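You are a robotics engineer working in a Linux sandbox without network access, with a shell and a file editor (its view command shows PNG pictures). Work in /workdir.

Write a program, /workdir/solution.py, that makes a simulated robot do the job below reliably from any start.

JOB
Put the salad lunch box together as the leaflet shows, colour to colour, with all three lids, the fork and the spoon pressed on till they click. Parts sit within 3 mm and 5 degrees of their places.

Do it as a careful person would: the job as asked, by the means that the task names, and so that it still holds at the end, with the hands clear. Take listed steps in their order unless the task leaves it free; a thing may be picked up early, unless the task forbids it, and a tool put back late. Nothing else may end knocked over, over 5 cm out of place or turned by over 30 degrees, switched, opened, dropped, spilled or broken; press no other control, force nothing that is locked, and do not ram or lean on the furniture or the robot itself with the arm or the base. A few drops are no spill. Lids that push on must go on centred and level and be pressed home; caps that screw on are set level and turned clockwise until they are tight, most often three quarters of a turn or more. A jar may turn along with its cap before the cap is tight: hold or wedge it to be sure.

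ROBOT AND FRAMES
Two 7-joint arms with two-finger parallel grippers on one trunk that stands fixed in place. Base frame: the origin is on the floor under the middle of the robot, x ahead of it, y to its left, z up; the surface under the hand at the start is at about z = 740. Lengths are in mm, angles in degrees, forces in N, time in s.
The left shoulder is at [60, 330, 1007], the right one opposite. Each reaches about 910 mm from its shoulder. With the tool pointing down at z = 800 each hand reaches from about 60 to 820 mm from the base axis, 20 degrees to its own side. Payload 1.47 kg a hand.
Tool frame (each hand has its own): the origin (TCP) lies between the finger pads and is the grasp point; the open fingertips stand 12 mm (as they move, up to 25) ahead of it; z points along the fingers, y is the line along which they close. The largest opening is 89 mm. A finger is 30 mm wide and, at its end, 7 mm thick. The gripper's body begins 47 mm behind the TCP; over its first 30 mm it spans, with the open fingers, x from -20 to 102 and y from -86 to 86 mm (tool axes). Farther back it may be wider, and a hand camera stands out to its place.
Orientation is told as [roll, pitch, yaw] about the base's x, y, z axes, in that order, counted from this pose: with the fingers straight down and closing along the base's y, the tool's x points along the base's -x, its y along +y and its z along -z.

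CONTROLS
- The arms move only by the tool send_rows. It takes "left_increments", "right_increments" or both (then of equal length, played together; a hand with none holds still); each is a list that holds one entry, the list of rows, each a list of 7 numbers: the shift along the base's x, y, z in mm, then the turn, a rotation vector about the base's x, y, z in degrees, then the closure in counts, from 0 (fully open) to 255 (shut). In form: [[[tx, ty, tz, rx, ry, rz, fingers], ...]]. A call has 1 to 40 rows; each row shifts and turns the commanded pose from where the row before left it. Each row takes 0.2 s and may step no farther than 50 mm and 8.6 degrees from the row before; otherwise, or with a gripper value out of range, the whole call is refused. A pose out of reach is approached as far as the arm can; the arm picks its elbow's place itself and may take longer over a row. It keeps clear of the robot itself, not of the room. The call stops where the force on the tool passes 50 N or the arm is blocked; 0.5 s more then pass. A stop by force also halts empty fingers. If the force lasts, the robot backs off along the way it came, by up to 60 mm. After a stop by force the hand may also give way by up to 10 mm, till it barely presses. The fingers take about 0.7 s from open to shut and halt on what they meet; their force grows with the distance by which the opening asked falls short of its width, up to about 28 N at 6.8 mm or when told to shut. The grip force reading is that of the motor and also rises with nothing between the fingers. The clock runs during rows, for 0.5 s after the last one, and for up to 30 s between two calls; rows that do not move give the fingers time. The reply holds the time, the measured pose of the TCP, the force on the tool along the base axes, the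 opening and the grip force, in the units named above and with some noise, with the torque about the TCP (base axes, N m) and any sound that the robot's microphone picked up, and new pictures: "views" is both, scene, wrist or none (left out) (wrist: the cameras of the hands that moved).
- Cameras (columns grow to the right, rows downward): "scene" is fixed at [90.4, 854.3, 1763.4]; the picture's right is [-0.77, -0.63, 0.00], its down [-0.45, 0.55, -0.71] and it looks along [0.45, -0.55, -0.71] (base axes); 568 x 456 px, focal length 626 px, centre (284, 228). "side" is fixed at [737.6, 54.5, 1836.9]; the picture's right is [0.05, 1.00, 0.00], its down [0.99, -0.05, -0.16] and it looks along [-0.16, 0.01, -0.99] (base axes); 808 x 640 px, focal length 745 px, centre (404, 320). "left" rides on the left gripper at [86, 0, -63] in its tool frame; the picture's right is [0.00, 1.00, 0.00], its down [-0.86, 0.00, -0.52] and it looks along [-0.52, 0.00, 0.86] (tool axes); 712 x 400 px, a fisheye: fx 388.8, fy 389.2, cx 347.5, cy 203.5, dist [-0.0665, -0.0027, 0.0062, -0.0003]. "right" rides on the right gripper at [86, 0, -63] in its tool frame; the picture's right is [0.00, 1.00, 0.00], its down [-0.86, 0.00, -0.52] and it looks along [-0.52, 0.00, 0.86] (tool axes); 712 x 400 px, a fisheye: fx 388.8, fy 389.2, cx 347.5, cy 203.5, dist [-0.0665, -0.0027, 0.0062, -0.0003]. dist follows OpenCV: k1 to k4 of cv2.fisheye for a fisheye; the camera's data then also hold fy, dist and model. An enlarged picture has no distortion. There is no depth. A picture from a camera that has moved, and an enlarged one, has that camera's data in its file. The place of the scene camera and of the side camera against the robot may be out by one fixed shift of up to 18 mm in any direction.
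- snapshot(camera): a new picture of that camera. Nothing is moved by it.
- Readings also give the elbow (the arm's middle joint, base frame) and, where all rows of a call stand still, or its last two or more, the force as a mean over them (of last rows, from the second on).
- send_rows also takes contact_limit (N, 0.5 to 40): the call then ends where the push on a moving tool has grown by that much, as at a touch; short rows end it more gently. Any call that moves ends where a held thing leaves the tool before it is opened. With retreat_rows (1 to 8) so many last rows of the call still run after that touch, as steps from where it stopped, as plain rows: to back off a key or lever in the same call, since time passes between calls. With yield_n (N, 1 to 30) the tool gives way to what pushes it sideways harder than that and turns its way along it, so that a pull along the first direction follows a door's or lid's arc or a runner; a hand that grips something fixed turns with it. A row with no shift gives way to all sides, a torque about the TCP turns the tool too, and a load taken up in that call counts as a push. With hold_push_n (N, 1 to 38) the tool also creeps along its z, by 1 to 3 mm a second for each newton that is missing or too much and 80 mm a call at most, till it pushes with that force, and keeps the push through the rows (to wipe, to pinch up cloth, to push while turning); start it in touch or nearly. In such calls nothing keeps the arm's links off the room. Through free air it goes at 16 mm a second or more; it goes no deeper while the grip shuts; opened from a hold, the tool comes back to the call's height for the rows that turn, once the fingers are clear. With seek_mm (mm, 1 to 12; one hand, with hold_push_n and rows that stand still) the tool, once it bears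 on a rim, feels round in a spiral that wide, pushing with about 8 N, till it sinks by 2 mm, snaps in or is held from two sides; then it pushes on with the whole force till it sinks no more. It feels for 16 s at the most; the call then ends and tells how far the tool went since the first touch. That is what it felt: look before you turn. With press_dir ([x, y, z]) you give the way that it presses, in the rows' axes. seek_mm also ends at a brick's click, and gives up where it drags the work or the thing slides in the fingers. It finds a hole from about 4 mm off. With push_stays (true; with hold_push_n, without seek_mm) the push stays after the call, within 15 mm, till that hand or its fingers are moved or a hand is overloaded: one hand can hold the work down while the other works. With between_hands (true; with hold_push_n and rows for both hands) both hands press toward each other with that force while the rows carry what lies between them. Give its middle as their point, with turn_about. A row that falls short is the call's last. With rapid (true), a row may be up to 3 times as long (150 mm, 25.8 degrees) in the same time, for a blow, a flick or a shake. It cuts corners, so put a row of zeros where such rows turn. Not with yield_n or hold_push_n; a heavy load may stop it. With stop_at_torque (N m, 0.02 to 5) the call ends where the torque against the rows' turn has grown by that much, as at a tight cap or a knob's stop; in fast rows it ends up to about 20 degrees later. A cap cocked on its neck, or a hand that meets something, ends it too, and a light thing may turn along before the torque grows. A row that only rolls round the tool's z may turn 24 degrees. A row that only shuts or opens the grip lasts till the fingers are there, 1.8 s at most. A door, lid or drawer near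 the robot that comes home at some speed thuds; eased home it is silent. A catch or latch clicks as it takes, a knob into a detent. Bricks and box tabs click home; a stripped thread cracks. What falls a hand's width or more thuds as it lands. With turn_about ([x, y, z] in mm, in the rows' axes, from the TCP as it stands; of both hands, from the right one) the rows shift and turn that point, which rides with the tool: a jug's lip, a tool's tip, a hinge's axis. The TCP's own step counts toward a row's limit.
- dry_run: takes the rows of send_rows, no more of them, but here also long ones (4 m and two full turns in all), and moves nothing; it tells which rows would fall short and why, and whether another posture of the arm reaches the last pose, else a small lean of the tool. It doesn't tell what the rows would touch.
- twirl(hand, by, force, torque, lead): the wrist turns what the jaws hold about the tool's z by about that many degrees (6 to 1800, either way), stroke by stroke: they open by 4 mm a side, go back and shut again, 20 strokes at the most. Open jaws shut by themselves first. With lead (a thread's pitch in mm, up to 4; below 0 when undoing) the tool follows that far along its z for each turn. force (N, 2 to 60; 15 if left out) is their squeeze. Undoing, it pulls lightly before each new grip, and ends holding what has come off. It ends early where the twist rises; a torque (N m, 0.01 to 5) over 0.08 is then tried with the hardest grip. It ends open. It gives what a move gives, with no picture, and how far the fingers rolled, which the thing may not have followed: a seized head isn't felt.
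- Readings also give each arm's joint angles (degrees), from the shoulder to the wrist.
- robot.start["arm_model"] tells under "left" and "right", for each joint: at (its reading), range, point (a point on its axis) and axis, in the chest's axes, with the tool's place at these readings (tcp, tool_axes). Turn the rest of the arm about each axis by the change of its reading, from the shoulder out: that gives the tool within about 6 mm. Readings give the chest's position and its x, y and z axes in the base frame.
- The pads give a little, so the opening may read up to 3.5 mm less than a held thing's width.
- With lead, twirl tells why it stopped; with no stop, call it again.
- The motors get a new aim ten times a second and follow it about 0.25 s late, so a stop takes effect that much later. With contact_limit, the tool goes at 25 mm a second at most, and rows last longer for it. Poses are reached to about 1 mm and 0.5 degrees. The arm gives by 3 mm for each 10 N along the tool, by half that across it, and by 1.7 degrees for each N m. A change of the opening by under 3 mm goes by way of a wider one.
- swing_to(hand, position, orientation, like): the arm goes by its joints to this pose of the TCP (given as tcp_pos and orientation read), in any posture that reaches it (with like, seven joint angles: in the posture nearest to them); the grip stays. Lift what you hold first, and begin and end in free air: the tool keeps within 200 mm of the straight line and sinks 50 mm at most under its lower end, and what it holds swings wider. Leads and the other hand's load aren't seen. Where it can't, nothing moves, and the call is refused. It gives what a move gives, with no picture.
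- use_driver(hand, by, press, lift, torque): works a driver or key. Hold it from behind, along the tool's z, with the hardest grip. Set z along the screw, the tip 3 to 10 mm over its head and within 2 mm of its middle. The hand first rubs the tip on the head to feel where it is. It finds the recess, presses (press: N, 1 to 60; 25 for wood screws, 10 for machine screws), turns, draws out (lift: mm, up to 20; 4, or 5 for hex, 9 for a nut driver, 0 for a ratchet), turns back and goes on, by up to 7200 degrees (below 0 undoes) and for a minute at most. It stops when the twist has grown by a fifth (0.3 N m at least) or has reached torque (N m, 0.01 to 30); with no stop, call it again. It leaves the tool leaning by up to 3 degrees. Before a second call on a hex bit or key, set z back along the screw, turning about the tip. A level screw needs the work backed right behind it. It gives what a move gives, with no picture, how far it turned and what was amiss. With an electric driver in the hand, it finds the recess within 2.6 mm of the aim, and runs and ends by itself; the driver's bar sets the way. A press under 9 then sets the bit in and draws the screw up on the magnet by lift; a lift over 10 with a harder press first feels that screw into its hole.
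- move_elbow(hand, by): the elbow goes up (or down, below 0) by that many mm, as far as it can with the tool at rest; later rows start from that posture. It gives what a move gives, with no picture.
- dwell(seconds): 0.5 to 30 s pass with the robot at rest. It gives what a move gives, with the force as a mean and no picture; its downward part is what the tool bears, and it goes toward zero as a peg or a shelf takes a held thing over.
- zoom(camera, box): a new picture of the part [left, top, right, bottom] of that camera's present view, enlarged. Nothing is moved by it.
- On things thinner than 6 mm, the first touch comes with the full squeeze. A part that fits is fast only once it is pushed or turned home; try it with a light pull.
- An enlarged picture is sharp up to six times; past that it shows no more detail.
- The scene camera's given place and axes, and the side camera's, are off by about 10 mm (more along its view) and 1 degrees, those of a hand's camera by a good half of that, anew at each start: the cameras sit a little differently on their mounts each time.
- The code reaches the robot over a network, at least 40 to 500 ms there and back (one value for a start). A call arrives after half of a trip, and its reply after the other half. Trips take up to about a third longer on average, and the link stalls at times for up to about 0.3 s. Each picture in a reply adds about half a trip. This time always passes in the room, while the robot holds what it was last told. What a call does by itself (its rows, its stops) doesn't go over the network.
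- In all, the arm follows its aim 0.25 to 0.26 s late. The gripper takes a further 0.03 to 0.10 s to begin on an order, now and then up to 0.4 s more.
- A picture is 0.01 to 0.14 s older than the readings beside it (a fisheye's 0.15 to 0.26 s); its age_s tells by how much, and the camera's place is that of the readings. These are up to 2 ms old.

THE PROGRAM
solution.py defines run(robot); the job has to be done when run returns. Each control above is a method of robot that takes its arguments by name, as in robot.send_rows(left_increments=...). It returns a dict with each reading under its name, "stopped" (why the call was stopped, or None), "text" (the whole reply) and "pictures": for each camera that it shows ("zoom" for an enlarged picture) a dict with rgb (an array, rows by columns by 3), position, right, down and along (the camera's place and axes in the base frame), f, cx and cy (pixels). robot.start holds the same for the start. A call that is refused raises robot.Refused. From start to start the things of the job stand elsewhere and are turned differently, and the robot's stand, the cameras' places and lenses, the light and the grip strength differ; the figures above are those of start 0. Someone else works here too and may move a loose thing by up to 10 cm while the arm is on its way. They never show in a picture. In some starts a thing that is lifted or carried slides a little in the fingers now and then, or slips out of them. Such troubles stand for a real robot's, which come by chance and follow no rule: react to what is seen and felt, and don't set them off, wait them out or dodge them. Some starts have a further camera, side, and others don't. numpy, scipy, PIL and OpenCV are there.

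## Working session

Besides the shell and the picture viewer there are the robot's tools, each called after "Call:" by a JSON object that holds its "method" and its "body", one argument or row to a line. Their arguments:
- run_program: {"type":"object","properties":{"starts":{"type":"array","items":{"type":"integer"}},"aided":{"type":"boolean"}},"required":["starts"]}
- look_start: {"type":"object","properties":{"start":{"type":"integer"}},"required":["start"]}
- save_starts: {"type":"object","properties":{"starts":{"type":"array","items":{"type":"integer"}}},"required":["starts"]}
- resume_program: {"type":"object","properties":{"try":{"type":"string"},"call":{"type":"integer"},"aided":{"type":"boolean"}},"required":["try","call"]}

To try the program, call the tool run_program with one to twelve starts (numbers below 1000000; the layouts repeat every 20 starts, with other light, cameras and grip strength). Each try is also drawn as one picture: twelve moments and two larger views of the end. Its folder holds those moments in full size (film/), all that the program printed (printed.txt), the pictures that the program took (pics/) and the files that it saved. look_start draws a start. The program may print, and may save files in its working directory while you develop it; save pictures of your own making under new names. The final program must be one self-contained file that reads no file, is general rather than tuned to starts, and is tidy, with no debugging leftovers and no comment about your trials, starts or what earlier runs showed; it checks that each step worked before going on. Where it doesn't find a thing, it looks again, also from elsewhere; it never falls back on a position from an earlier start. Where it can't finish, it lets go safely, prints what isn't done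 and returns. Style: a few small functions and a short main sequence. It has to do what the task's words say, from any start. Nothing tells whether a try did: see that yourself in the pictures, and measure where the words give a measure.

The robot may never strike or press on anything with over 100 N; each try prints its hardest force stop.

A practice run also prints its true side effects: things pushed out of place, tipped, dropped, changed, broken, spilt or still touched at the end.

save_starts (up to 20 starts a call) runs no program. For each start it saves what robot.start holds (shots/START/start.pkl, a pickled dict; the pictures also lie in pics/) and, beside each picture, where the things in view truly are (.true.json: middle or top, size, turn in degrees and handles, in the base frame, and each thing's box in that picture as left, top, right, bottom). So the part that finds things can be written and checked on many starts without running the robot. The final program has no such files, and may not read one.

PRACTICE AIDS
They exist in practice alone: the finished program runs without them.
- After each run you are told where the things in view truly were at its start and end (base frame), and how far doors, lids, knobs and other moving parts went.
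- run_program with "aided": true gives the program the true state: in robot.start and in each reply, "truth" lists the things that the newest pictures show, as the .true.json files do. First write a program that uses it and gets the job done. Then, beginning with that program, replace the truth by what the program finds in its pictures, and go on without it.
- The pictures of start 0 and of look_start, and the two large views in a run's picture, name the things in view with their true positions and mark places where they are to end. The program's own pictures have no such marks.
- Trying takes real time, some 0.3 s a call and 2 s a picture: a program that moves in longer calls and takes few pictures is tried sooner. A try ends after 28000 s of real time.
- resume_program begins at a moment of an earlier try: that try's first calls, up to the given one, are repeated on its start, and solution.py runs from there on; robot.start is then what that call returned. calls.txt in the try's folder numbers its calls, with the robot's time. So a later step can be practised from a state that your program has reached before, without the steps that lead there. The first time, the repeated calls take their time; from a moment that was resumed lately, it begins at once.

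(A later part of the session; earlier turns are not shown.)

```bash
cd /workdir/dev; cat src/c_vision.py
```

```text
# ------------------------------------------------------------------ vision

WOOD = np.array([172, 124, 65])
COLOURS = {  # ranges of least and most hue, least and most saturation
    "red": [(-12, 11, 0.3, 1)], "orange": [(8, 25, 0.2, 1), (8, 29, 0.75, 1)],
    "yellow": [(38, 57, 0.25, 1), (33, 57, 0.8, 1)], "green": [(58, 105, 0.3, 1)], "teal": [(110, 192, 0.2, 1)],
    "blue": [(197, 235, 0.25, 1)], "purple": [(250, 348, 0.15, 1)], "pale": [(15, 70, 0, 0.58)]}
# How far a part may have shifted along, and turned about, its x, y and z since it was last seen.
ANYHOW = (8, 8, 8, 7, 7, 7)
ON_THE_BOARD = (5, 5, 0.01, 0.01, 0.01, 2)
WHERE_IT_LAY = (4, 4, 0.3, 0.3, 0.3, 3)
IN_ITS_PLACE = (3, 3, 3, 2, 2, 2)
IN_THE_HAND = (3, 0.3, 3, 0.3, 3, 0.3)


def white_balance(rgb):
    """The gains that give the wood in the picture its usual colour."""
    hue, saturation, value = cv2.split(cv2.cvtColor(rgb.astype(np.float32), cv2.COLOR_RGB2HSV))
    wood = (hue > 15) & (hue < 50) & (saturation > 0.35) & (value > 0.6 * np.median(value))
    return WOOD / np.median(rgb[wood], axis=0) if wood.mean() > 0.1 else np.ones(3)


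class View:
    """An undistorted picture of a hand's camera, and where it was taken from."""

    def __init__(self, picture, position, mount, gains):
        self.raw, self.gains = picture["rgb"], np.float32(gains)
        self.tone = (np.log(self.rgb + 25) * 1e4).astype(np.uint16)
        self.size = np.array(self.raw.shape[1::-1])
        self.f, self.centre = picture["f"], np.array([picture["cx"], picture["cy"]]) - 0.5
        self.given = pose(position)
        axes = np.transpose([picture[axis] for axis in ("right", "down", "along")])
        self.given[:3, :3] = Rotation.from_matrix(axes).as_matrix()
        self.masks, self.clear = {}, np.pad(np.ones(self.size[::-1] - 10, np.uint8), 5)
        self.remount(mount)

    @property
    def rgb(self):
        return cv2.GaussianBlur(self.raw * self.gains, (0, 0), 0.8)

    def remount(self, mount):
        self.pose = self.given @ pose(mount[:3], mount[3:])

    def project(self, points):
        seen = (points - self.pose[:3, 3]) @ self.pose[:3, :3]
        return self.centre + self.f * seen[..., :2] / np.maximum(seen[..., 2:], 10)

    def at_height(self, pixels, z):
        rays = np.c_[(pixels - self.centre) / self.f, np.ones(len(pixels))] @ self.pose[:3, :3].T
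        return self.pose[:3, 3] + rays * (z - self.pose[2, 3]) / np.minimum(rays[:, 2:], -0.05)

    def hide(self, points):
        """Disregard from now on what lies behind the hull of the points."""
        cv2.fillConvexPoly(self.clear, cv2.convexHull(self.project(points).astype(np.int32)), 0)

    def shows(self, pixels):
        column, row = np.clip(pixels, 0, self.size - 1).astype(int).T
        return self.clear[row, column] > 0

    def mask(self, colour):
        if colour not in self.masks:
            hue, saturation, value = cv2.split(cv2.cvtColor(self.rgb, cv2.COLOR_RGB2HSV))
            found = np.any([((hue - low) % 360 < high - low) & (saturation >= least) & (saturation <= most)
                            for low, high, least, most in COLOURS[colour]], axis=0)
            self.masks[colour] = cv2.blur((found & (value > 22)) * np.uint8(255), (3, 3))
        return self.masks[colour]

    @cached_property
    def ridges(self):
        blue = self.rgb[..., 2]
        return blue > 1.25 * cv2.morphologyEx(blue, cv2.MORPH_OPEN, np.ones([int(self.f / 45)] * 2)) + 8

    def patches(self, colour):
        """Where the colour is; of the pale dividers, only their thin bright top edges."""
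        found = (self.mask(colour) > 127) & (self.ridges if colour == "pale" else True)
        return cv2.morphologyEx(found * self.clear, cv2.MORPH_CLOSE, np.ones((3, 3)))

    def edges(self, colour, pixels, normals, reach):
        """The few likeliest edges on each normal: how far out they lie, and how likely they bound the colour."""
        steps = np.arange(-int(reach) - 3, int(reach) + 4)
        lines = pixels[:, None] + steps[:, None] * normals[:, None]
        tone = np.mean([sample(self.tone, lines + normals[:, None, ::-1] * (k, -k)) for k in (-2, 0, 2)], axis=0)
        change, coloured = norm(np.gradient(tone, axis=1), axis=2) / 1e4, sample(self.mask(colour), lines) / 255
        before, here, after = change[:, 2:-4], change[:, 3:-3], change[:, 4:-2]
        inside, outside = coloured[:, 1:-5], coloured[:, 6:]
        likely = (here > before) * (here >= after) * np.clip(here / 0.025 - 0.4, 0, 1)
        likely = likely * (0.3 + inside * (0.7 - 0.3 * outside)) * (0.7 + 0.3 * np.tanh(here / 0.1))
        offsets = steps[3:-3] + 0.5 * (before - after) / np.minimum(before - 2 * here + after, -1e-6)
        best = np.argsort(-likely, axis=1)[:, :4]
        return np.take_along_axis(offsets, best, 1), np.take_along_axis(likely, best, 1)


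def sample(image, pixels):
    pixels = pixels.astype(np.float32)
    return cv2.remap(image, pixels[..., 0], pixels[..., 1], cv2.INTER_LINEAR, borderMode=cv2.BORDER_REPLICATE)


def outline(view, corners):
    """Evenly spaced points on the hull of the pixels, as weights of these, and their normals."""
    first = cv2.convexHull(corners.astype(np.float32), returnPoints=False)[:, 0]
    second = np.roll(first, -1)
    sides = corners[second] - corners[first]
    lengths = norm(sides, axis=1) + 1e-9
    ends = np.cumsum(lengths)
    along = np.arange(1, ends[-1], max(5, np.sqrt(ends[-1]) / 4))
    side = np.searchsorted(ends, along)
    share = (ends[side] - along) / lengths[side]
    weights = np.zeros((len(along), len(corners)))
    weights[np.arange(len(along)), first[side]] = share
    weights[np.arange(len(along)), second[side]] += 1 - share
    shown = view.shows(weights @ corners)
    return weights[shown], (sides[side, ::-1] * (1, -1) / lengths[side, None])[shown]


def drawn(part, T, views):
    """The corners of the part's outlines as the views would show them."""
    return [(view, block.colour, view.project(apply(T, corners)))
            for view in views for block in part.blocks for corners in block.outlines]


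def probe(draw, x, doubt):
    """For points on the outlines of draw(x): how they move outward with x, and the edges near them."""
    found = [(np.zeros((10, len(x))), np.zeros((10, 4)), np.zeros((10, 4)))]
    for (view, colour, corners), *nudged in zip(draw(x), *map(draw, x + np.eye(len(x)) / 100)):
        weights, normals = outline(view, corners)
        if len(weights):
            slopes = np.transpose([100 * (weights @ (moved - corners) * normals).sum(1) for _, _, moved in nudged])
            reach = min(4 + 2 * doubt * norm(slopes, axis=1).max(), 150)
            found.append((slopes, *view.edges(colour, weights @ corners, normals, reach)))
    return map(np.vstack, zip(*found))


def adjust(draw, count):
    """So many numbers x, each of size 1 or so, for which draw(x) lies on the pictures' edges, and how well."""
    x, dice = np.zeros(count), np.random.default_rng(0)
    for doubt, tries in ((1, 40), (0.5, 20), (0.15, 5), (0.03, 1)):
        slopes, offsets, likely = probe(draw, x, doubt)
        steps = dice.normal(size=(tries, count)) * np.linspace(0, 1, tries)[:, None] ** 0.3 * doubt
        stiffness, squares = len(slopes) / 100, slopes[:, None] * slopes[..., None]
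        for blur in np.geomspace(0.5 * doubt, 0.005, 9):
            scale = 1.5 + blur * norm(slopes, axis=1, keepdims=True)
            hits = likely * np.exp(-np.minimum(((offsets - (steps @ slopes.T)[..., None]) / scale) ** 2, 30))
            weights, aims = hits.max(2) / scale.T ** 2, offsets[np.arange(len(offsets)), hits.argmax(2)]
            steps = np.linalg.solve(np.tensordot(weights, squares, 1) + stiffness * np.eye(count),
                                    (weights * aims @ slopes - stiffness * x)[..., None])[..., 0]
        scores = hits.max(2).mean(1)
        best = np.argmax(scores - 0.002 * norm(x + steps, axis=1) ** 2)
        x = x + steps[best]
    return x, scores[best]


def fit(part, T, views, spread):
    """The pose near T at which the views show the part, and how well they agree."""
    pivot = flat(z=np.mean(part.band or 0))

    def moved(x):
        return T @ pivot @ pose(*np.reshape(x * spread, (2, 3))) @ inv(pivot)

    x, score = adjust(lambda x: drawn(part, moved(x), views), 6)
    return moved(x), score


def guesses(part, view, ground):
    """Rough poses from the patches that have the part's colour and about its size."""
    key = part.blocks[0]
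    corners = np.vstack([block.corners for block in part.blocks if block.colour == key.colour])
    (width, length), height = sorted(np.ptp(corners, axis=0)[:2]), np.ptp(key.corners[:, 2])
    level = key.levels[-1][0] if key.colour == "pale" else key.corners[:, 2].mean()
    blobs, _ = cv2.findContours(view.patches(key.colour), cv2.RETR_EXTERNAL, cv2.CHAIN_APPROX_NONE)
    for blob in [blob[:, 0] for blob in blobs if len(blob) > 60]:
        (x, y), sides, yaw = cv2.minAreaRect(view.at_height(blob, ground + level)[:, :2].astype(np.float32))
        if 0.7 * length < max(sides) < 1.25 * length + height and min(sides) > 0.6 * width and 200 < x < 900:
            yield flat(x, y, ground, yaw + 90 * ((sides[0] < sides[1]) != (key.length < key.width)))


def attitudes(part):
    """The ways in which a part may lie that look alike at a glance."""
    ways = [(0, 0)] if len(part.yaws) > 1 else [(0, 0), (180, 0)]
    if part.yaws == ROUND:
        ways += [(yaw, 20) for yaw in range(0, 360, 90)]
    if part.rolls:
        ways += [(yaw, 90) for yaw in range(0, 360, 30)]
    middle = flat(z=part.corners[:, 2].mean())
    return [middle @ flat(yaw=yaw) @ pose(turn=(0, tilt, 0)) @ inv(middle) for yaw, tilt in ways]


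def filled(part, T, views):
    """The share of the border of the part's top that has its colour."""
    key = part.blocks[0]
    top = key.ring(*key.levels[-1])
    border = apply(T, 0.92 * top + 0.08 * top.mean(0))
    return np.mean([sample(view.patches(key.colour), view.project(border)[None]) for view in views])


def showing(part, T, views):
    """The few views that show most of the part."""
    shares = {view: view.shows(view.project(apply(T, part.blocks[0].corners))).mean() for view in views}
    return [view for view in sorted(views, key=shares.get)[-4:] if shares[view] > 0.6]


def sightings(part, views, ground):
    """The poses at which two or more of the views may show the part, each with a score."""
    tried = []
    for guess in [T for view in views for T in guesses(part, view, ground)]:
        some = showing(part, guess, views)
        if len(some) > 1 and all(apart(guess, T) > 12 for T in tried):
            tried.append(guess)
            for way in attitudes(part):
                T, score = fit(part, guess @ way, some, ANYHOW)
                if apply(T, part.corners)[:, 2].min() > TABLE - 8:
                    yield score * (0.4 + 0.6 * filled(part, T, some)), T


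def recognise(part, views, ground, others=(), least=0.3):
    """The likeliest pose of the part that is not one of the other things, or None."""
    top = [(0, 0, part.corners[:, 2].max())]
    free = [(score, T) for score, T in sightings(part, views, ground)
            if all(thing.distance(apply(T, top)) > 2.5 for thing in others)]
    return max(free + [(least, None)], key=lambda sighting: sighting[0])[1]
```

```bash
cd /workdir/dev; cat src/d_arm.py src/e_plan.py
```

```text
# -------------------------------------------------------------------- arms

FULL_OPENING = 88.8
CAMERA = pose((86, 0, -63), (0, -31.1, 0)) @ flat(yaw=90)
WRIST_BACK, WRIST_OFFSET, ARM_LENGTH = 246.8, 76, 640


def tip_ahead(opening):
    """How far the fingertips stand ahead of the TCP."""
    return np.sqrt(55 ** 2 - (opening / 2 - 9) ** 2) - 30


def finger_pieces(opening):
    """Points that outline the fingers' tips and links, in the tool's frame."""
    tip = np.array([0, opening / 2, tip_ahead(opening)])
    knuckle = np.array([0, 53 + 0.36 * opening, -40 - opening ** 2 / 300])
    link = np.linspace(tip + (0, 15, -40), knuckle, 14)
    end = tip + np.vstack([lattice((-15, 15), (0, 7), (-40, -1), 5), lattice((-8, 8), (14, 14), (-40, -9), 4),
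                           lattice((-15, 15), (16, 16), (-48, -42), 4)])
    return [piece * (1, side, 1) for piece in (end, np.vstack([link + (7, 0, 0), link - (7, 0, 0)])) for side in (1, -1)]


@cache
def hand_points(opening):
    """Points that outline the whole hand, in the tool's frame."""
    return np.vstack([*finger_pieces(opening),
                      lattice((-22, 33), (-52, 52), (-48, -48), 7),
                      lattice((-24, -24), (-52, 52), (-110, -48), 9),
                      lattice((-58, -58), (-17, 17), (-122, -82), 9),
                      lattice((-50, -50), (-45, 45), (-260, -140), 30),
                      lattice((72, 108), (-15, 15), (-60, -60), 9)])


class Arm:
    def __init__(self, robot, name):
        self.robot, self.name = robot, name
        self.side = 1 if name == "left" else -1
        self.shoulder = np.array(robot.start["chest position"]) + (60, 330 * self.side, 0)
        self.lens = robot.start["pictures"][name]
        self.mount, self.gains = np.zeros(6), None
        self.closure, self.clicks, self.parked = 0, 0, False
        self.read(robot.start)

    def read(self, reply):
        self.pose = pose(reply[self.name + "_tcp_pos"])
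        angles = Rotation.from_euler("xyz", reply[self.name + "_orientation"], degrees=True)
        self.pose[:3, :3] = angles.as_matrix() * (-1, 1, -1)
        self.opening = reply[self.name + "_width"]
        self.stopped = reply.get("stopped")
        heard = [line for line in reply.get("text", "").splitlines() if line.startswith("heard")]
        self.clicks += sum("snap" in line or "click" in line for line in heard)

    def wrist(self, T):
        return T[:3, 3] - WRIST_BACK * T[:3, 2] - self.shoulder

    def stretch(self, T):
        """The length of arm that this tool pose needs."""
        along = self.wrist(T) @ T[:3, 2]
        return np.hypot(along, norm(self.wrist(T) - along * T[:3, 2]) - WRIST_OFFSET)

    def twist(self, T):
        return tilt_and_heading(T)[2] - bearing(self.wrist(T))

    def reaches(self, T):
        return (230 < self.stretch(T) < ARM_LENGTH and self.wrist(T)[0] > 190
                and abs(self.twist(T)) < 135 and abs(tilt_and_heading(T)[2]) < 170)

    def send(self, rows, **options):
        for i in range(0, len(rows), 40):
            batch = [[*map(float, row), self.closure] for row in rows[i:i + 40]]
            self.read(self.robot.send_rows(**{self.name + "_increments": [batch]}, **options))
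            if self.stopped:
                break

    def move(self, T, step=30, settle=2, **options):
        """Go to the pose in a straight line."""
        shift = T[:3, 3] - self.pose[:3, 3]
        a, b = tilt_and_heading(self.pose), tilt_and_heading(T)
        count = int(max(norm(shift) / step, norm(b - a) / 7)) + 1
        turns = [pose(turn=(x, y, 0)) @ flat(yaw=z) for x, y, z in np.linspace(a, b, count + 1)]
        rows = [[*shift / count, *turn_of(q @ inv(p))] for p, q in zip(turns, turns[1:])]
        self.send(rows + [[0] * 6] * settle, **options)

    def swing(self, T, detour=True):
        """Go to the pose by the joints, into a posture with the elbow up."""
        angles = Rotation.from_matrix(T[:3, :3] * (-1, 1, -1)).as_euler("xyz", degrees=True)
        like = [-self.side * bearing(self.wrist(T)), 20, 0, 90, 0, 60, self.side * self.twist(T)]
        try:
            self.read(self.robot.swing_to(hand=self.name, position=T[:3, 3].tolist(),
                                          orientation=angles.tolist(), like=[float(q) for q in like]))
        except self.robot.Refused:
            if not detour:
                raise
            self.withdraw()
            self.swing(T, detour=False)

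    def withdraw(self):
        self.swing(flat(480, 390 * self.side, TABLE + 350) @ tool_pose(0, 25), detour=False)

    def align(self, T, within=0.35):
        """Correct the pose in small steps till it is right."""
        for _ in range(6):
            if norm((T - self.pose)[:2, 3]) < within and norm(turn_of(T @ inv(self.pose))) < 1.5 * within:
                break
            self.move(T, step=3)

    def sink(self, z, step, limit):
        """Go straight down to the height, or till the hand is pushed that hard. Gives what is left of the way."""
        way = self.pose[2, 3] - z
        count = int(max(way, 0) / step) + 1
        self.send([[0, 0, -way / count, 0, 0, 0]] * count + [[0] * 6] * 2, contact_limit=limit)
        return self.pose[2, 3] - z

    def rise(self, z):
        """Go straight up to the height, slowly at first."""
        steps = np.diff(np.minimum(np.cumsum([0, 4, 6, 10, 15, 20] + [25] * 12), z - self.pose[2, 3]))
        self.send([[0, 0, step, 0, 0, 0] for step in steps if step > 0] + [[0] * 6])

    def press(self, force, slide=(0, 0)):
        """Press down with that force, and slide that far meanwhile."""
        rows = [[0] * 6] * 5 + [[slide[0] / 5, slide[1] / 5, 0, 0, 0, 0]] * 5 + [[0] * 6] * 2
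        self.send(rows, hold_push_n=force, press_dir=[0, 0, -1])

    def holds(self, part):
        return self.closure == 255 and max(part.width - 4, 1.2) < self.opening < part.width + 3

    def grip(self, opening):
        self.closure = int(np.clip(round(255 * (1 - opening / FULL_OPENING)), 0, 255))
        self.send([[0] * 6] * 2)

    def aim(self, point, distance, lean, sway=0, turn=0):
        """Bring the camera to look at the point, with about that lean, swayed aside and turned about the tool."""
        for more in sorted(range(-40, 60, 4), key=abs):
            T = flat(yaw=bearing(point - self.shoulder)) @ pose(turn=(sway, 0, 0)) @ tool_pose(0, lean + more)
            T = T @ flat(yaw=turn)
            T[:3, 3] = point - apply(T @ CAMERA, (0, -0.12 * distance, distance))
            if 330 < self.stretch(T) < ARM_LENGTH - 15:
                break
        self.swing(T)
        self.grip(FULL_OPENING)

    def look(self, *points, margin=25):
        """An enlarged picture of the points; without any, of the middle of the camera's view."""
        size, centre = np.array(self.lens["rgb"].shape[1::-1]), (self.lens["cx"], self.lens["cy"])
        middle, half = size / 2, size[1] / 2
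        if points:
            seen = apply(inv(self.pose @ CAMERA), np.vstack(points))
            aside = norm(seen[:, :2], axis=1, keepdims=True) + 1e-9
            pixels = centre + self.lens["f"] * np.arctan2(aside, seen[:, 2:]) * seen[:, :2] / aside
            half = min(half, np.ptp(pixels, axis=0).max() / 2 + self.lens["f"] * margin / norm(seen.mean(0)))
            middle = np.clip((pixels.min(0) + pixels.max(0)) / 2, half, size - half)
        box = np.r_[middle - half, middle + half].round().tolist()
        picture = self.robot.zoom(camera=self.name, box=box)["pictures"]["zoom"]
        if self.gains is None:
            self.gains = white_balance(picture["rgb"])
        view = View(picture, (self.pose @ CAMERA)[:3, 3], self.mount, self.gains)
        for piece in finger_pieces(self.opening):
            view.hide(apply(self.pose, piece))
        return view


# ---------------------------------------------------------------- planning

@dataclass
class Way:
    """How the hand meets a part that lies at, or is to come to, some pose."""
    cost: float
    offset: np.ndarray  # the part as it is held there, in the frame of that pose
    opening: float


@dataclass
class Plan:
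    cost: float
    arm: Arm
    grasp: np.ndarray  # the tool in the part's frame
    pick: Way
    put: Way


def cheapest(options):
    return min(options, key=lambda option: option.cost, default=None)


@cache
def grasps(part):
    """The tool poses, in the part's frame, at which the pads cover its band, each with a cost."""
    found = []
    headings = [0] if len(part.yaws) > 1 else EITHER_WAY
    for lean, (x, y), heading in product(range(-30, 61, 10), part.spots, headings):
        T = tool_pose(0, lean)
        pad = apply(T, lattice((-14, 14), (0, 0), (-38, 0), 2) + (0, 0, tip_ahead(part.width)))
        lowest = pad[:, 2].min()
        middle = pad[pad[:, 2] < lowest + np.ptp(part.band), 0].mean()
        cost = max(lean, -3 * lean) / 5 + (lean / 15) ** 2 + abs(x - part.spots[0][0]) / 4
        found.append((cost, flat(x, y, part.band[0] - lowest, heading) @ flat(-middle) @ T))
    return sorted(found, key=lambda grasp: grasp[0])


def clearance(T, opening, things):
    points = apply(T, hand_points(opening))
    return min(thing.distance(points) for thing in things)


def near(things, T):
    return [thing for thing in things if thing.distance(T[None, :3, 3]) < 150]


def best_way(arm, part, grasp, at, things, openings, slack=((0, 0),), yaws=None):
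    """The best way within reach, and clear of the things, to have the part at that pose."""
    best = None
    for (lift, roll), yaw in product(slack, yaws or part.yaws):
        edge = abs(np.sin(np.radians(roll))) * part.width / 2
        offset = flat(z=lift + edge, yaw=yaw) @ pose(turn=(roll, 0, 0))
        T = at @ offset @ grasp
        if arm.reaches(T) and arm.reaches(raised(T, max(CARRY_HEIGHT - at[2, 3], 30))):
            cost = lift + abs(roll) + abs(arm.twist(T)) / 30 + max(0, arm.stretch(T) - 600) / 4
            for i, opening in enumerate(openings):
                if best is None or cost + 5 * i < best.cost:
                    room = clearance(T, opening, things)
                    if room > 0.6:
                        best = cheapest(filter(None, [best, Way(cost + 5 * i + 12 / room, offset, opening)]))
    return best


def pick_way(arm, part, grasp, at, things):
    return best_way(arm, part, grasp, at, near(things, at), (part.width + 22, part.width + 8))


def best_plan(arms, part, start, end, things, slack=((0, 0),)):
    """The best hand and grasp to take the part from one pose to the other, or None."""
    best = None
    for (cost, grasp), arm in product(grasps(part), arms):
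        cost += max(0, -arm.side * (start[1, 3] - end[1, 3]) - 100) / 5
        if best is None or cost < best.cost:
            put = best_way(arm, part, grasp, end, near(things, end), [part.width + part.play], slack)
            pick = put and pick_way(arm, part, grasp, start, things)
            if pick:
                best = cheapest(filter(None, [best, Plan(cost + pick.cost + put.cost, arm, grasp, pick, put)]))
    return best


def levelled(part, T):
    """The pose without the slight tilt that is only noise; a lying part with its y level."""
    pivot = flat(z=np.mean(part.band or 0))
    if tilt_of(T) < (4.5 if np.ptp(part.corners[:, 1]) > 35 else 12):
        return flat(*(T @ pivot)[:3, 3], bearing(T[:3, 0])) @ inv(pivot)
    return T @ flat(yaw=bearing(T[2])) if part.yaws == ROUND else T


def misfit(part):
    """How far the part is beside and above its place, and by how many degrees it is turned."""
    error = inv(part.place) @ part.pose
    turned = tilt_of(error) if part.yaws == ROUND else min(norm(turn_of(error @ flat(yaw=y))) for y in part.yaws)
    return norm(error[:2, 3]), error[2, 3], turned
```

```bash
cd /workdir/dev; cat src/f_job.py; cat wrap.py; cat brief.sh; cat replay.py; cat sf.py
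```

```text
# --------------------------------------------------------------------- job

class Job:
    def __init__(self, robot):
        self.arms = [Arm(robot, "left"), Arm(robot, "right")]
        self.troubles = (Trouble, robot.Refused)
        self.tub, self.board = make_tub(), make_board()
        self.parts, self.done = leaflet(self.tub), []

    def other(self, arm):
        return self.arms[arm is self.arms[0]]

    def things(self, but):
        return [thing for thing in (self.tub, self.board, *self.parts) if thing is not but and thing.pose is not None]

    def park(self, arm):
        """Put the hand aside, where its camera watches the tub."""
        if self.tub.pose is None:
            arm.withdraw()
        elif not arm.parked:
            watched = self.tub.pose[:3, 3] + (0, 0, TUB_HEIGHT)
            eye = watched + (-200, 440 * arm.side, 330)
            T = tool_pose(bearing(watched - eye), 80)
            T[:3, 3] = eye - (T @ CAMERA)[:3, 3]
            arm.rise(SWING_HEIGHT)
            arm.swing(T)
            arm.grip(FULL_OPENING)
            arm.parked = True

    def use(self, arm):
        self.park(self.other(arm))
        arm.parked = False
        arm.rise(SWING_HEIGHT)

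    # ---- looking

    def scan(self):
        """Views of the whole table, for each hand."""
        views = {arm: [] for arm in self.arms}
        for arm in self.arms:
            self.use(arm)
            for y, x in product((80, 260, 440), (480, 660)):
                arm.aim(np.array([x, 50 + y * arm.side, TABLE]), 450, 25)
                views[arm].append(arm.look())
        return views

    def survey(self):
        """Look over the table, set both cameras right on the tub and find the parts."""
        views = self.scan()
        every = sum(views.values(), [])
        found = recognise(self.tub, every, TABLE + BOARD_THICKNESS, least=0.05)
        if found is None:
            raise Trouble("the tub is not to be seen")
        self.tub.pose = flat(*found[:3, 3], bearing(found[:3, 0]))
        self.calibrate(views)
        self.board.pose = self.tub.pose
        for part in self.parts:
            self.identify(part, every)

    def calibrate(self, views):
        """Find how the cameras sit on their mounts from views of the tub from all sides."""
        close = {arm: [] for arm in self.arms}
        for arm in self.arms:
            self.use(arm)
            for stance in ((300, 10, 0, 100), (250, 20, 20), (300, 10, 0, -100), (250, 20, -20), (260, 50)):
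                arm.aim(self.tub.pose[:3, 3] + (0, 0, 40), *stance)
                close[arm].append(arm.look(self.tub.points))
            self.park(arm)
            close[arm].append(arm.look(self.tub.points, margin=40))
            close[arm] += showing(self.tub, self.tub.pose, views[arm])

        spread = np.array([7, 7, 9, 0.8, 0.8, 0.8] * 2 + [8, 8, 8, 1.5])

        def draw(x):
            for arm, mount in zip(self.arms, np.reshape((x * spread)[:12], (2, 6))):
                arm.mount = mount
                for view in close[arm] + views[arm]:
                    view.remount(mount)
            return drawn(self.tub, self.tub.pose @ flat(*(x * spread)[12:]), sum(close.values(), []))

        x, score = adjust(draw, len(spread))
        draw(x)
        self.tub.pose = self.tub.pose @ flat(*(x * spread)[12:])
        if score < 0.3:
            raise Trouble("the cameras could not be set right")

    def identify(self, part, views):
        alike = [thing for thing in self.things(part) if thing.blocks[0].colour == part.blocks[0].colour]
        found = recognise(part, views, self.board.pose[2, 3], alike)
        if found is not None:
            part.pose = levelled(part, found)
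        return found is not None

    def track(self, part, views, spread, least=0.25):
        """Refine the part's pose; False if the views do not show it about where it was."""
        found, score = fit(part, part.pose, views, spread)
        if score > least:
            for rider in self.done if part is self.tub else ():
                rider.pose = found @ inv(part.pose) @ rider.pose
            part.pose = found
        return score > least

    def inspect(self, part, distance=330, sway=20, margin=110):
        """Three views of the place where the part is thought to be."""
        spot = part.points.mean(0)
        arm = min(self.arms, key=lambda arm: norm(spot - arm.shoulder) + 150 * arm.parked)
        self.use(arm)
        views = []
        for stance in ((30 + 0.75 * sway, 0), (30 - 0.75 * sway, sway), (30 - 0.75 * sway, -sway)):
            arm.aim(spot, distance, *stance)
            views.append(arm.look(part.points, margin=margin))
        return views

    def search(self, part):
        """Look for the part where it was last seen, then all over the table."""
        if part.pose is None or not self.identify(part, self.inspect(part)):
            if not (self.identify(part, sum(self.scan().values(), [])) and self.identify(part, self.inspect(part))):
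                raise Trouble(f"the {part.name} is not to be seen")

    def locate_in_place(self, part):
        """Measure the part against its base; False if it is not about at its place."""
        part.pose = part.place
        views = self.inspect(part, distance=280, sway=14, margin=70)
        if not self.track(part, views, IN_ITS_PLACE, least=0.3):
            return False
        part.pose = levelled(part, part.pose)
        self.track(part.base, views, ON_THE_BOARD)
        return True

    # ---- handling

    def plan(self, part):
        """A plan that takes the part to its place, or else to a free spot from where one does."""
        things = self.things(part)
        plan = best_plan(self.arms, part, part.pose, part.place, things, part.slack)
        if plan:
            return plan, None
        front = apply(self.board.pose, (-235 - np.ptp(part.corners[:, 1]) / 2, 0, -BOARD_THICKNESS))
        spots = [flat(*front + (0, y, 0), bearing(part.place[:3, 0])) for y in range(-400, 401, 50)]
        footprint = lattice(*zip(part.corners.min(0), part.corners.max(0) * (1, 1, 0)), 15)
        for spot in sorted(spots, key=lambda spot: apart(spot, part.pose)):
            if (all(thing.distance(apply(spot, footprint)) > 20 for thing in things if thing is not self.board)
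                    and best_plan(self.arms, part, spot, part.place, things, part.slack)):
                plan = best_plan(self.arms, part, part.pose, spot, things)
                if plan:
                    return plan, spot
        raise Trouble(f"there is no way to take the {part.name}")

    def hover(self, arm, T):
        """Bring the hand high above the pose."""
        self.use(arm)
        above = [raised(T, z - T[2, 3]) for z in range(SWING_HEIGHT, CARRY_HEIGHT + 19, -10)]
        arm.swing(next((T for T in above if arm.reaches(T)), above[-1]))

    def pick(self, part, plan):
        """Take the part up. Gives the tool's pose in the part's frame."""
        arm = plan.arm
        self.hover(arm, part.pose @ plan.pick.offset @ plan.grasp)
        arm.grip(FULL_OPENING)
        self.check_lies(part, arm)
        way = pick_way(arm, part, plan.grasp, part.pose, self.things(part)) or plan.pick
        part.pose = part.pose @ way.offset
        arm.grip(way.opening)
        arm.move(raised(part.pose @ plan.grasp, CARRY_HEIGHT - part.pose[2, 3]))
        arm.move(raised(part.pose @ plan.grasp, 30), step=5, contact_limit=5)
        self.check_lies(part, arm)
        T = part.pose @ plan.grasp
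        arm.align(raised(T, 28), within=0.8)
        arm.move(T, step=3, contact_limit=4)
        if arm.pose[2, 3] > T[2, 3] + 3:
            raise Trouble(f"the hand met something above the {part.name}")
        arm.grip(0)
        self.check_hold(part, arm)
        grasp = plan.grasp @ pose((inv(T) @ arm.pose)[:3, 3] * (1, 0, 1))
        arm.rise(arm.pose[2, 3] + CARRY_HEIGHT - part.points[:, 2].min())
        self.check_hold(part, arm)
        return grasp

    def check_lies(self, part, arm):
        if arm.stopped or not self.track(part, [arm.look(part.points)], WHERE_IT_LAY):
            raise Trouble(f"the {part.name} is no longer where it was")

    def check_hold(self, part, arm):
        if not arm.holds(part):
            raise Trouble(f"the {part.name} is not in the hand")

    def carry(self, part, arm, grasp, to):
        """Bring the held part over that pose."""
        T = raised(to, CARRY_HEIGHT - to[2, 3]) @ grasp
        arm.move(T, settle=4)
        if not arm.stopped and (apart(T, arm.pose) > 15 or norm(turn_of(T @ inv(arm.pose))) > 4):
            arm.rise(SWING_HEIGHT)
            arm.swing(raised(T, 20))
            arm.move(T, settle=4)
        part.pose = arm.pose @ inv(grasp)
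        if not arm.holds(part):
            part.pose[2, 3] = self.board.pose[2, 3]
        self.check_hold(part, arm)

    def let_go(self, part, arm):
        arm.grip(max(part.width, arm.opening) + part.play)
        arm.rise(SWING_HEIGHT)

    def set_down(self, part, arm, grasp, spot):
        self.carry(part, arm, grasp, spot)
        arm.move(raised(spot, 15) @ grasp, step=5, contact_limit=4)
        if not arm.stopped:
            arm.align(raised(spot, 15) @ grasp)
            arm.sink((spot @ grasp)[2, 3] - 2, 2, 3)
        part.pose = spot

    def measure_held(self, part, arm):
        """Look at the held part and its base with both hands. Gives the tool's pose in the part's frame."""
        views = [eye.look(part.points, part.base.points) for eye in (arm, self.other(arm))]
        if not self.track(part, views, IN_THE_HAND):
            raise Trouble(f"the {part.name} has shifted in the hand")
        for piece in finger_pieces(arm.opening):
            views[1].hide(apply(arm.pose, piece))
        for view in views:
            view.hide(apply(part.pose, part.blocks[0].corners))
        if not self.track(part.base, views, ON_THE_BOARD):
            raise Trouble(f"the {part.base.name} is no longer where it was")
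        return inv(part.pose) @ arm.pose

    def insert(self, part, plan, grasp):
        """Lower the held part into its place; if it catches, lift it, measure anew and try again."""
        arm, way = plan.arm, plan.put
        for _ in range(5):
            self.carry(part, arm, grasp, part.place @ way.offset)
            grasp = self.measure_held(part, arm)
            way = best_way(arm, part, grasp, part.place, near(self.things(part), part.place), [way.opening],
                           part.slack, [bearing(way.offset[:3, 0])]) or way
            T = part.place @ way.offset @ grasp
            arm.move(raised(T, CARRY_HEIGHT - part.place[2, 3]), step=10)
            arm.move(raised(T, part.entry + 3), step=5, contact_limit=4)
            if not arm.stopped:
                arm.align(raised(T, part.entry + 3))
                part.pose = arm.pose @ inv(grasp)
                self.check_hold(part, arm)
                fit(part, part.pose, [arm.look(part.points)], IN_THE_HAND)
                if arm.sink(T[2, 3] - 1, 2, 5) < 4.5:
                    return
            arm.rise(T[2, 3] + CARRY_HEIGHT - part.place[2, 3])
        raise Trouble(f"the {part.name} does not go in")

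    def transfer(self, part):
        """Take the part to its place, or a stage nearer (then False). If that fails, put it back."""
        plan, spot = self.plan(part)
        arm, clicks = plan.arm, plan.arm.clicks
        try:
            grasp = self.pick(part, plan)
            origin = part.pose
            if spot is not None:
                self.set_down(part, arm, grasp, spot @ plan.put.offset)
                return False
            try:
                self.insert(part, plan, grasp)
            except self.troubles:
                if arm.holds(part):
                    self.set_down(part, arm, inv(part.pose) @ arm.pose, origin)
                raise
            if part.clicks and arm.clicks == clicks:
                arm.press(12)
            return True
        finally:
            self.let_go(part, arm)
            part.clicked = arm.clicks > clicks

    def push_home(self, part):
        """With the shut fingers on its top, press the part till it clicks, or slide it to its place."""
        top = flat(*apply(part.pose, (*part.spots[0], part.band[1])))
        plan = best_plan(self.arms, TOUCH, top, top, self.things(part))
        if plan is None:
            raise Trouble(f"there is no room to press the {part.name}")
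        arm, clicks, T = plan.arm, plan.arm.clicks, top @ plan.put.offset @ plan.grasp
        self.hover(arm, T)
        arm.grip(0)
        arm.move(raised(T, 8), step=5, contact_limit=5)
        arm.sink(T[2, 3] - 5, 1, 2)
        if part.clicks:
            arm.press(20)
        else:
            arm.press(3, (part.place - part.pose)[:2, 3])
        arm.rise(SWING_HEIGHT)
        part.clicked |= arm.clicks > clicks

    def secure(self, part):
        """Check a part that was let go at its place, and push it home if need be. Tells whether it is."""
        for pushes in range(4):
            if not self.locate_in_place(part):
                return False
            aside, above, turned = misfit(part)
            print("MISFIT", part.name, np.round([aside, above, turned], 1), part.clicked)
            if aside < 2.3 and above < 1.5 and turned < 4 and (part.clicked or not part.clicks or pushes > 1):
                return True
            if aside > 10 or turned > 15 or part.rolls or pushes == 3:
                return False
            self.push_home(part)

    def install(self, part):
        for _ in range(8):
            try:
                self.search(part)
                if self.transfer(part) and self.secure(part):
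                    self.done.append(part)
                    return
            except self.troubles as trouble:
                print(trouble)
        raise Trouble(f"the {part.name} is not in its place")


def run(robot):
    job = Job(robot)
    try:
        job.survey()
        for part in job.parts:
            job.install(part)
    except job.troubles as trouble:
        print(f"Stopped: {trouble}. Not done:", ", ".join(part.name for part in job.parts if part not in job.done))
    for arm in job.arms:
        job.park(arm)
"""runs the sources with logging of every fit against the truth"""
exec(open('/workdir/dev/load.py').read())
from proxy import Proxy
import traceback,shutil
REC=dict(views=[],fits=[]); ROB=[None]; DEPTH=[0]
def hook(owner,name):
    def deco(f):
        old=owner[name] if isinstance(owner,dict) else getattr(owner,name)
        new=lambda *a,**k:f(old,*a,**k)
        owner.__setitem__(name,new) if isinstance(owner,dict) else setattr(owner,name,new)
    return deco
@hook(Arm,'look')
def _(old,arm,*a,**k):
    v=old(arm,*a,**k); v.id=len(REC['views']); r=ROB[0]; v.truth=r.last.get('truth'); pic=dict(r.last['pictures']['zoom']); del pic['rgb']
    REC['views'].append(dict(call=r.n,cam=arm.name,pic=pic,truth=v.truth,tool=arm.pose,opening=arm.opening,gains=arm.gains)); return v
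def err(part,T,views):
    ts=[t for v in views for t in truths(part,v.truth)]
    if not ts or T is None: return ''
    mid=np.ptp(part.corners[:,2])/2; c=apply(T,(0,0,mid)); t,tilt=min(ts,key=lambda t:norm(t[0][:3,3]-T[:3,3]))
    dy=0 if part.yaws==ROUND else (bearing(T[:3,0])-bearing(t[:3,0])+180/len(part.yaws))%(360/len(part.yaws))-180/len(part.yaws)
    return f"err {(c-apply(t,(0,0,mid))).round(1)} yaw {dy:.1f} tilt {tilt_of(T):.1f}/{tilt}"
@hook(globals(),'fit')
def _(old,part,T,views,spread,*a,**k):
    F,s=old(part,T,views,spread,*a,**k)
    if not DEPTH[0]:
        REC['fits'].append(dict(name=part.name,T=T,F=F,views=[v.id for v in views],spread=spread,score=s))
        print(f" fit{len(REC['fits'])-1} {part.name} v{[v.id for v in views]} s={s:.2f} d={show(inv(T)@F).round(1)}",err(part,F,views))
    return F,s
@hook(globals(),'recognise')
def _(old,part,views,*a,**k):
    DEPTH[0]+=1; t=time.process_time(); F=old(part,views,*a,**k); DEPTH[0]-=1
    REC['fits'].append(dict(name=part.name,T=None,F=F,views=[v.id for v in views]))
    print(f" rec{len(REC['fits'])-1} {part.name}",None if F is None else show(F).round(0),err(part,F,views),f"{time.process_time()-t:.1f}s"); return F
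@hook(Job,'calibrate')
def _(old,job,*a):
    try: old(job,*a)
    finally: REC['mount']={a.name:a.mount for a in job.arms}; print(' cal',job.arms[0].mount,job.arms[1].mount,show(job.tub.pose))
@hook(Job,'plan')
def _(old,job,part,*a,**k):
    t=time.process_time(); p,spot=r=old(job,part,*a,**k)
    print(f"== {part.name} {p.arm.name} cost {p.cost:.0f} lean {180-tilt_of(p.grasp):.0f} put {show(p.put.offset)[2:].round(0)} stage {None if spot is None else spot[:2,3].round(0)} {time.process_time()-t:.1f}s"); return r
def main(robot,body=None):
    ROB[0]=r=Proxy(robot); shutil.copytree('/workdir/dev/src','src',dirs_exist_ok=True)
    try: (body or run)(r)
    except BaseException: traceback.print_exc(file=sys.stdout)
    finally: pickle.dump(REC,open('rec.pkl','wb'))

def true_pose(part,near=None):
    ts=truths(part,sum([v['truth'] or [] for v in REC['views'][::-1]],[])+ROB[0].start['truth'])
    return ts[0][0] if near is None else min(ts,key=lambda t:norm(t[0][:3,3]-near[:3,3]))[0]
def collect(robot):
    def body(r):
        job=Job(r); job.identify=lambda *a:None; job.survey(); REC['inspect']={}
        for part in job.parts[1:]:
            part.pose=true_pose(part)
            try: REC['inspect'][part.name]=[v.id for v in job.inspect(part)]
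            except r.Refused as e: print('REFUSED',part.name,e)
    main(robot,body)
#!/bin/bash
# plan lines, troubles and only the fits that are off
for d in "$@"; do echo "--- $d"; python3 - $d/out.txt <<'PY'
import sys,re
last=None; n=0; line=''
for l in open(sys.argv[1]):
    l=l.rstrip()
    if l.startswith('   #'):
        m=re.search(r'(REFUSED.*|left the tool|thud|blocked|passed|short|slid)',l)
        if not m: continue
        l='   #'+l.split()[1]+' '+l[m.start():][:50]
    elif l.startswith((' fit',' rec')):
        m=re.search(r'err \[(.*?)\] yaw (\S+) tilt (\S+)/(\S+)',l); s=re.search(r's=(\S+)',l)
        if m:
            e=[abs(float(x)) for x in m[1].split()]
            if max(e)<1.6 and abs(float(m[2]))<1.6 and abs(float(m[3])-float(m[4]))<4 and (not s or float(s[1])>.33): continue
        elif s and float(s[1])>.33: continue
        l=re.sub(r' +',' ',l)
    elif l.startswith(' cal'): continue
    elif l.startswith('=='): l=re.sub(r' +',' ',l).replace(' stage None','')
    elif l.startswith('MISFIT'): l='  ->'+re.sub(r' +',' ',l[l.index('['):])
    if l==last: continue
    last=l; print(l[:170],end='') if l.startswith('  ->') else print('\n'+l[:170],end='')
print()
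PY
done
exec(open('/workdir/dev/load.py').read())
import json,re
class Run:
    def __init__(s,name):
        s.dir='/workdir/runs/'+name; s.rec=pickle.load(open(s.dir+'/rec.pkl','rb'))
        s.files=sorted(glob.glob(s.dir+'/pics/*_zoom*.png'),key=lambda f:[int(x) for x in re.findall(r'\d+',f.split('/')[-1])]); s.cache={}
    def view(s,i):
        if i not in s.cache:
            r=s.rec['views'][i]; pic=dict(r['pic'])
            pic['rgb']=cv2.imdecode(r['png'],1) if 'png' in r else cv2.imread(s.files[i])[...,::-1]
            v=View(pic,s.position(r),s.rec['mount'][r['cam']][:6],r['gains']); [v.hide(apply(r['tool'],q)) for q in finger_pieces(r['opening'])]; v.truth=r['truth']; v.id=i; v.tool=r['tool']; v.opening=r['opening']; v.cam=r['cam']; s.cache[i]=v
        return s.cache[i]
    def position(s,r):
        first=[v for v in s.rec['views'] if v['cam']==r['cam']][:4]
        return r['pic']['position']-np.mean([v['pic']['position']-(v['tool']@CAMERA)[:3,3] for v in first],axis=0)
    def views(s,ids): return [s.view(i) for i in ids]
TUB=make_tub(); PARTS={p.name:p for p in [TUB]+leaflet(TUB)}
def error(part,T,views):
    ts=[t for v in views for t in truths(part,v.truth)]
    if not ts or T is None: return None
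    mid=np.ptp(part.corners[:,2])/2; c=apply(T,(0,0,mid)); t,tilt=min(ts,key=lambda t:norm(t[0][:3,3]-T[:3,3]))
    dy=0 if part.yaws==ROUND else (bearing(T[:3,0])-bearing(t[:3,0])+180/len(part.yaws))%(360/len(part.yaws))-180/len(part.yaws)
    return np.r_[c-apply(t,(0,0,mid)),dy,tilt_of(T)-tilt]
"""sf.py size cols run:fit ..."""
exec(open('/workdir/dev/replay.py').read())
ims=[]
for a in sys.argv[3:]:
    n,k=a.split(':'); r=Run(n.replace('_','_start')); 
    for k in k.split(','):
        f=r.rec['fits'][int(k)]; p=PARTS[f['name']]
        ims+=[over(v,[(p,f['F'])],int(sys.argv[1])) for v in r.views(f['views'])]
sheet(ims,int(sys.argv[2]))
```

```bash
cd /workdir/dev; cat load.py; cat proxy.py; cat layouts.py; ls /workdir/runs | tail -20; df -h /workdir | tail -1
```

```text
import glob,pickle,sys,time
for f in sorted(glob.glob('/workdir/dev/src/*.py')): exec(compile(open(f).read(),f,'exec'))
np.set_printoptions(suppress=True,linewidth=200,precision=2)
def show(T): return np.r_[T[:3,3],Rotation.from_matrix(T[:3,:3]).as_euler('xyz',degrees=True)].round(2)
def over(v,items,size=None,crop=True):
    im=np.ascontiguousarray(np.clip(v.rgb[...,::-1]*1.2,0,255).astype(np.uint8)); P=[]
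    for part,T in items:
        for _,c,q in drawn(part,T,[v]): w,n=outline(v,q); P.append(w@q)
    P=np.vstack(P); lo=np.zeros(2); h=im.shape[0]
    if crop and len(P):
        h=min(h,max(np.ptp(P,axis=0))+30); lo=(P.min(0)+P.max(0))/2-h/2
    k=(size or 712)/h; im=cv2.warpAffine(im,np.array([[k,0,-lo[0]*k],[0,k,-lo[1]*k]]),(size or 712,)*2,flags=cv2.INTER_CUBIC)
    for p in (P-lo)*k: cv2.circle(im,(int(round(p[0])),int(round(p[1]))),1,(255,255,255),-1)
    return im
def sheet(ims,cols,out='/tmp/m.png'):
    ims=list(ims)
    while len(ims)%cols: ims.append(ims[0]*0)
    cv2.imwrite(out,np.vstack([np.hstack(ims[i:i+cols]) for i in range(0,len(ims),cols)]))
TN={'tub':'lunch tub','box lid':'lunch box lid','spoon':'lunch spoon','fork':'lunch fork'}
def truths(part,things):
    o=[]
    for t in things or []:
        if t['name']==TN.get(part.name,part.name):
            c=t['centre']; T=flat(c[0],c[1],t['foot_top_z'][0] if t['tilt']==0 else c[2]-t['size'][2]/2,t['yaw'])
            if 'divider' in part.name or part.name=='tub': T=T@flat(yaw=90)
            if part.name=='long divider': T=T@flat(y=3)
            o.append((T,t['tilt']))
    return o
import sys,pickle,numpy as np,time,cv2
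class Proxy:
    """logs every call; keeps the newest truth"""
    def __init__(s,robot,quiet=True):
        s._r=robot; s.start=robot.start; s.Refused=robot.Refused; s.truth=robot.start.get('truth'); s.n=0; s.log=[]; s.last=dict(robot.start)
        s.f=open('out.txt','w',buffering=1); s.stdout=sys.stdout
        if quiet: sys.stdout=s.f
        np.set_printoptions(suppress=True,linewidth=200,precision=2)
    def __getattr__(s,k):
        fn=getattr(s._r,k)
        def call(**a):
            s.n+=1
            try: r=fn(**a)
            except s.Refused as e:
                print('   #',s.n,k,'REFUSED',e,file=s.f); raise
            if r.get('truth'): s.truth=r['truth']
            s.last.update(r)
            if k in('send_rows','swing_to','dwell'):
                h=a.get('hand') or ('left' if 'left_increments' in a else 'right')
                extra=[l for l in r['text'].split('\n') if not l.startswith(('t:','left_','right_','chest','truth','left joints','right joints')) and l.strip()]
                o={x:y for x,y in a.items() if x not in('left_increments','right_increments','hand','position','orientation','like')}
                print('   #',s.n,k[:4],h[0],r['t'],r[h+'_tcp_pos'],r[h+'_orientation'],'F',r.get(h+'_mean force',r[h+'_contact_force']),'M',r[h+'_ft_torque'],'w',r[h+'_width'],r[h+'_grasp_force'],'q',[round(q) for q in r[h+'_joint angles']],o or '',' | '.join(extra).replace('the force on the tool changed by as much as was asked; the commanded pose now lies on the row\'s line, as far along as the tool got','LIMIT')[:300],file=s.f)
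            return r
        return call
import json,glob
def layout(s):
    o={}
    for f in glob.glob(f'/workdir/shots/{s}/pics/*.true.json'):
        for t in json.load(open(f))['things']: o[(t['name'],tuple(t['centre']))]=t
    return list(o.values())
if __name__=='__main__':
    short={'freezer pack':'P','drain grid':'G','dressing pot':'op','crouton pot':'yp','dressing lid':'ol','crouton lid':'yl','lunch box lid':'L','long divider':'LD'}
    for s in range(20):
        print(s,' '.join(f"{short[t['name']]}({t['centre'][0]:.0f},{t['centre'][1]:.0f}"+(f",{t['yaw']:.0f}" if short[t['name']] in 'PGL' else '')+')' for t in sorted(layout(s),key=lambda t:short.get(t['name'],'')) if t['name'] in short))
012_start2
012_start6
013_start21
013_start25
013_start26
013_start27
013_start29
013_start30
013_start31
013_start33
013_start34
013_start36
013_start37
013_start39
014_start2
014_start25
014_start29
014_start31
014_start39
014_start6
/dev/vda        252G  3.3G   78G   5% /
```

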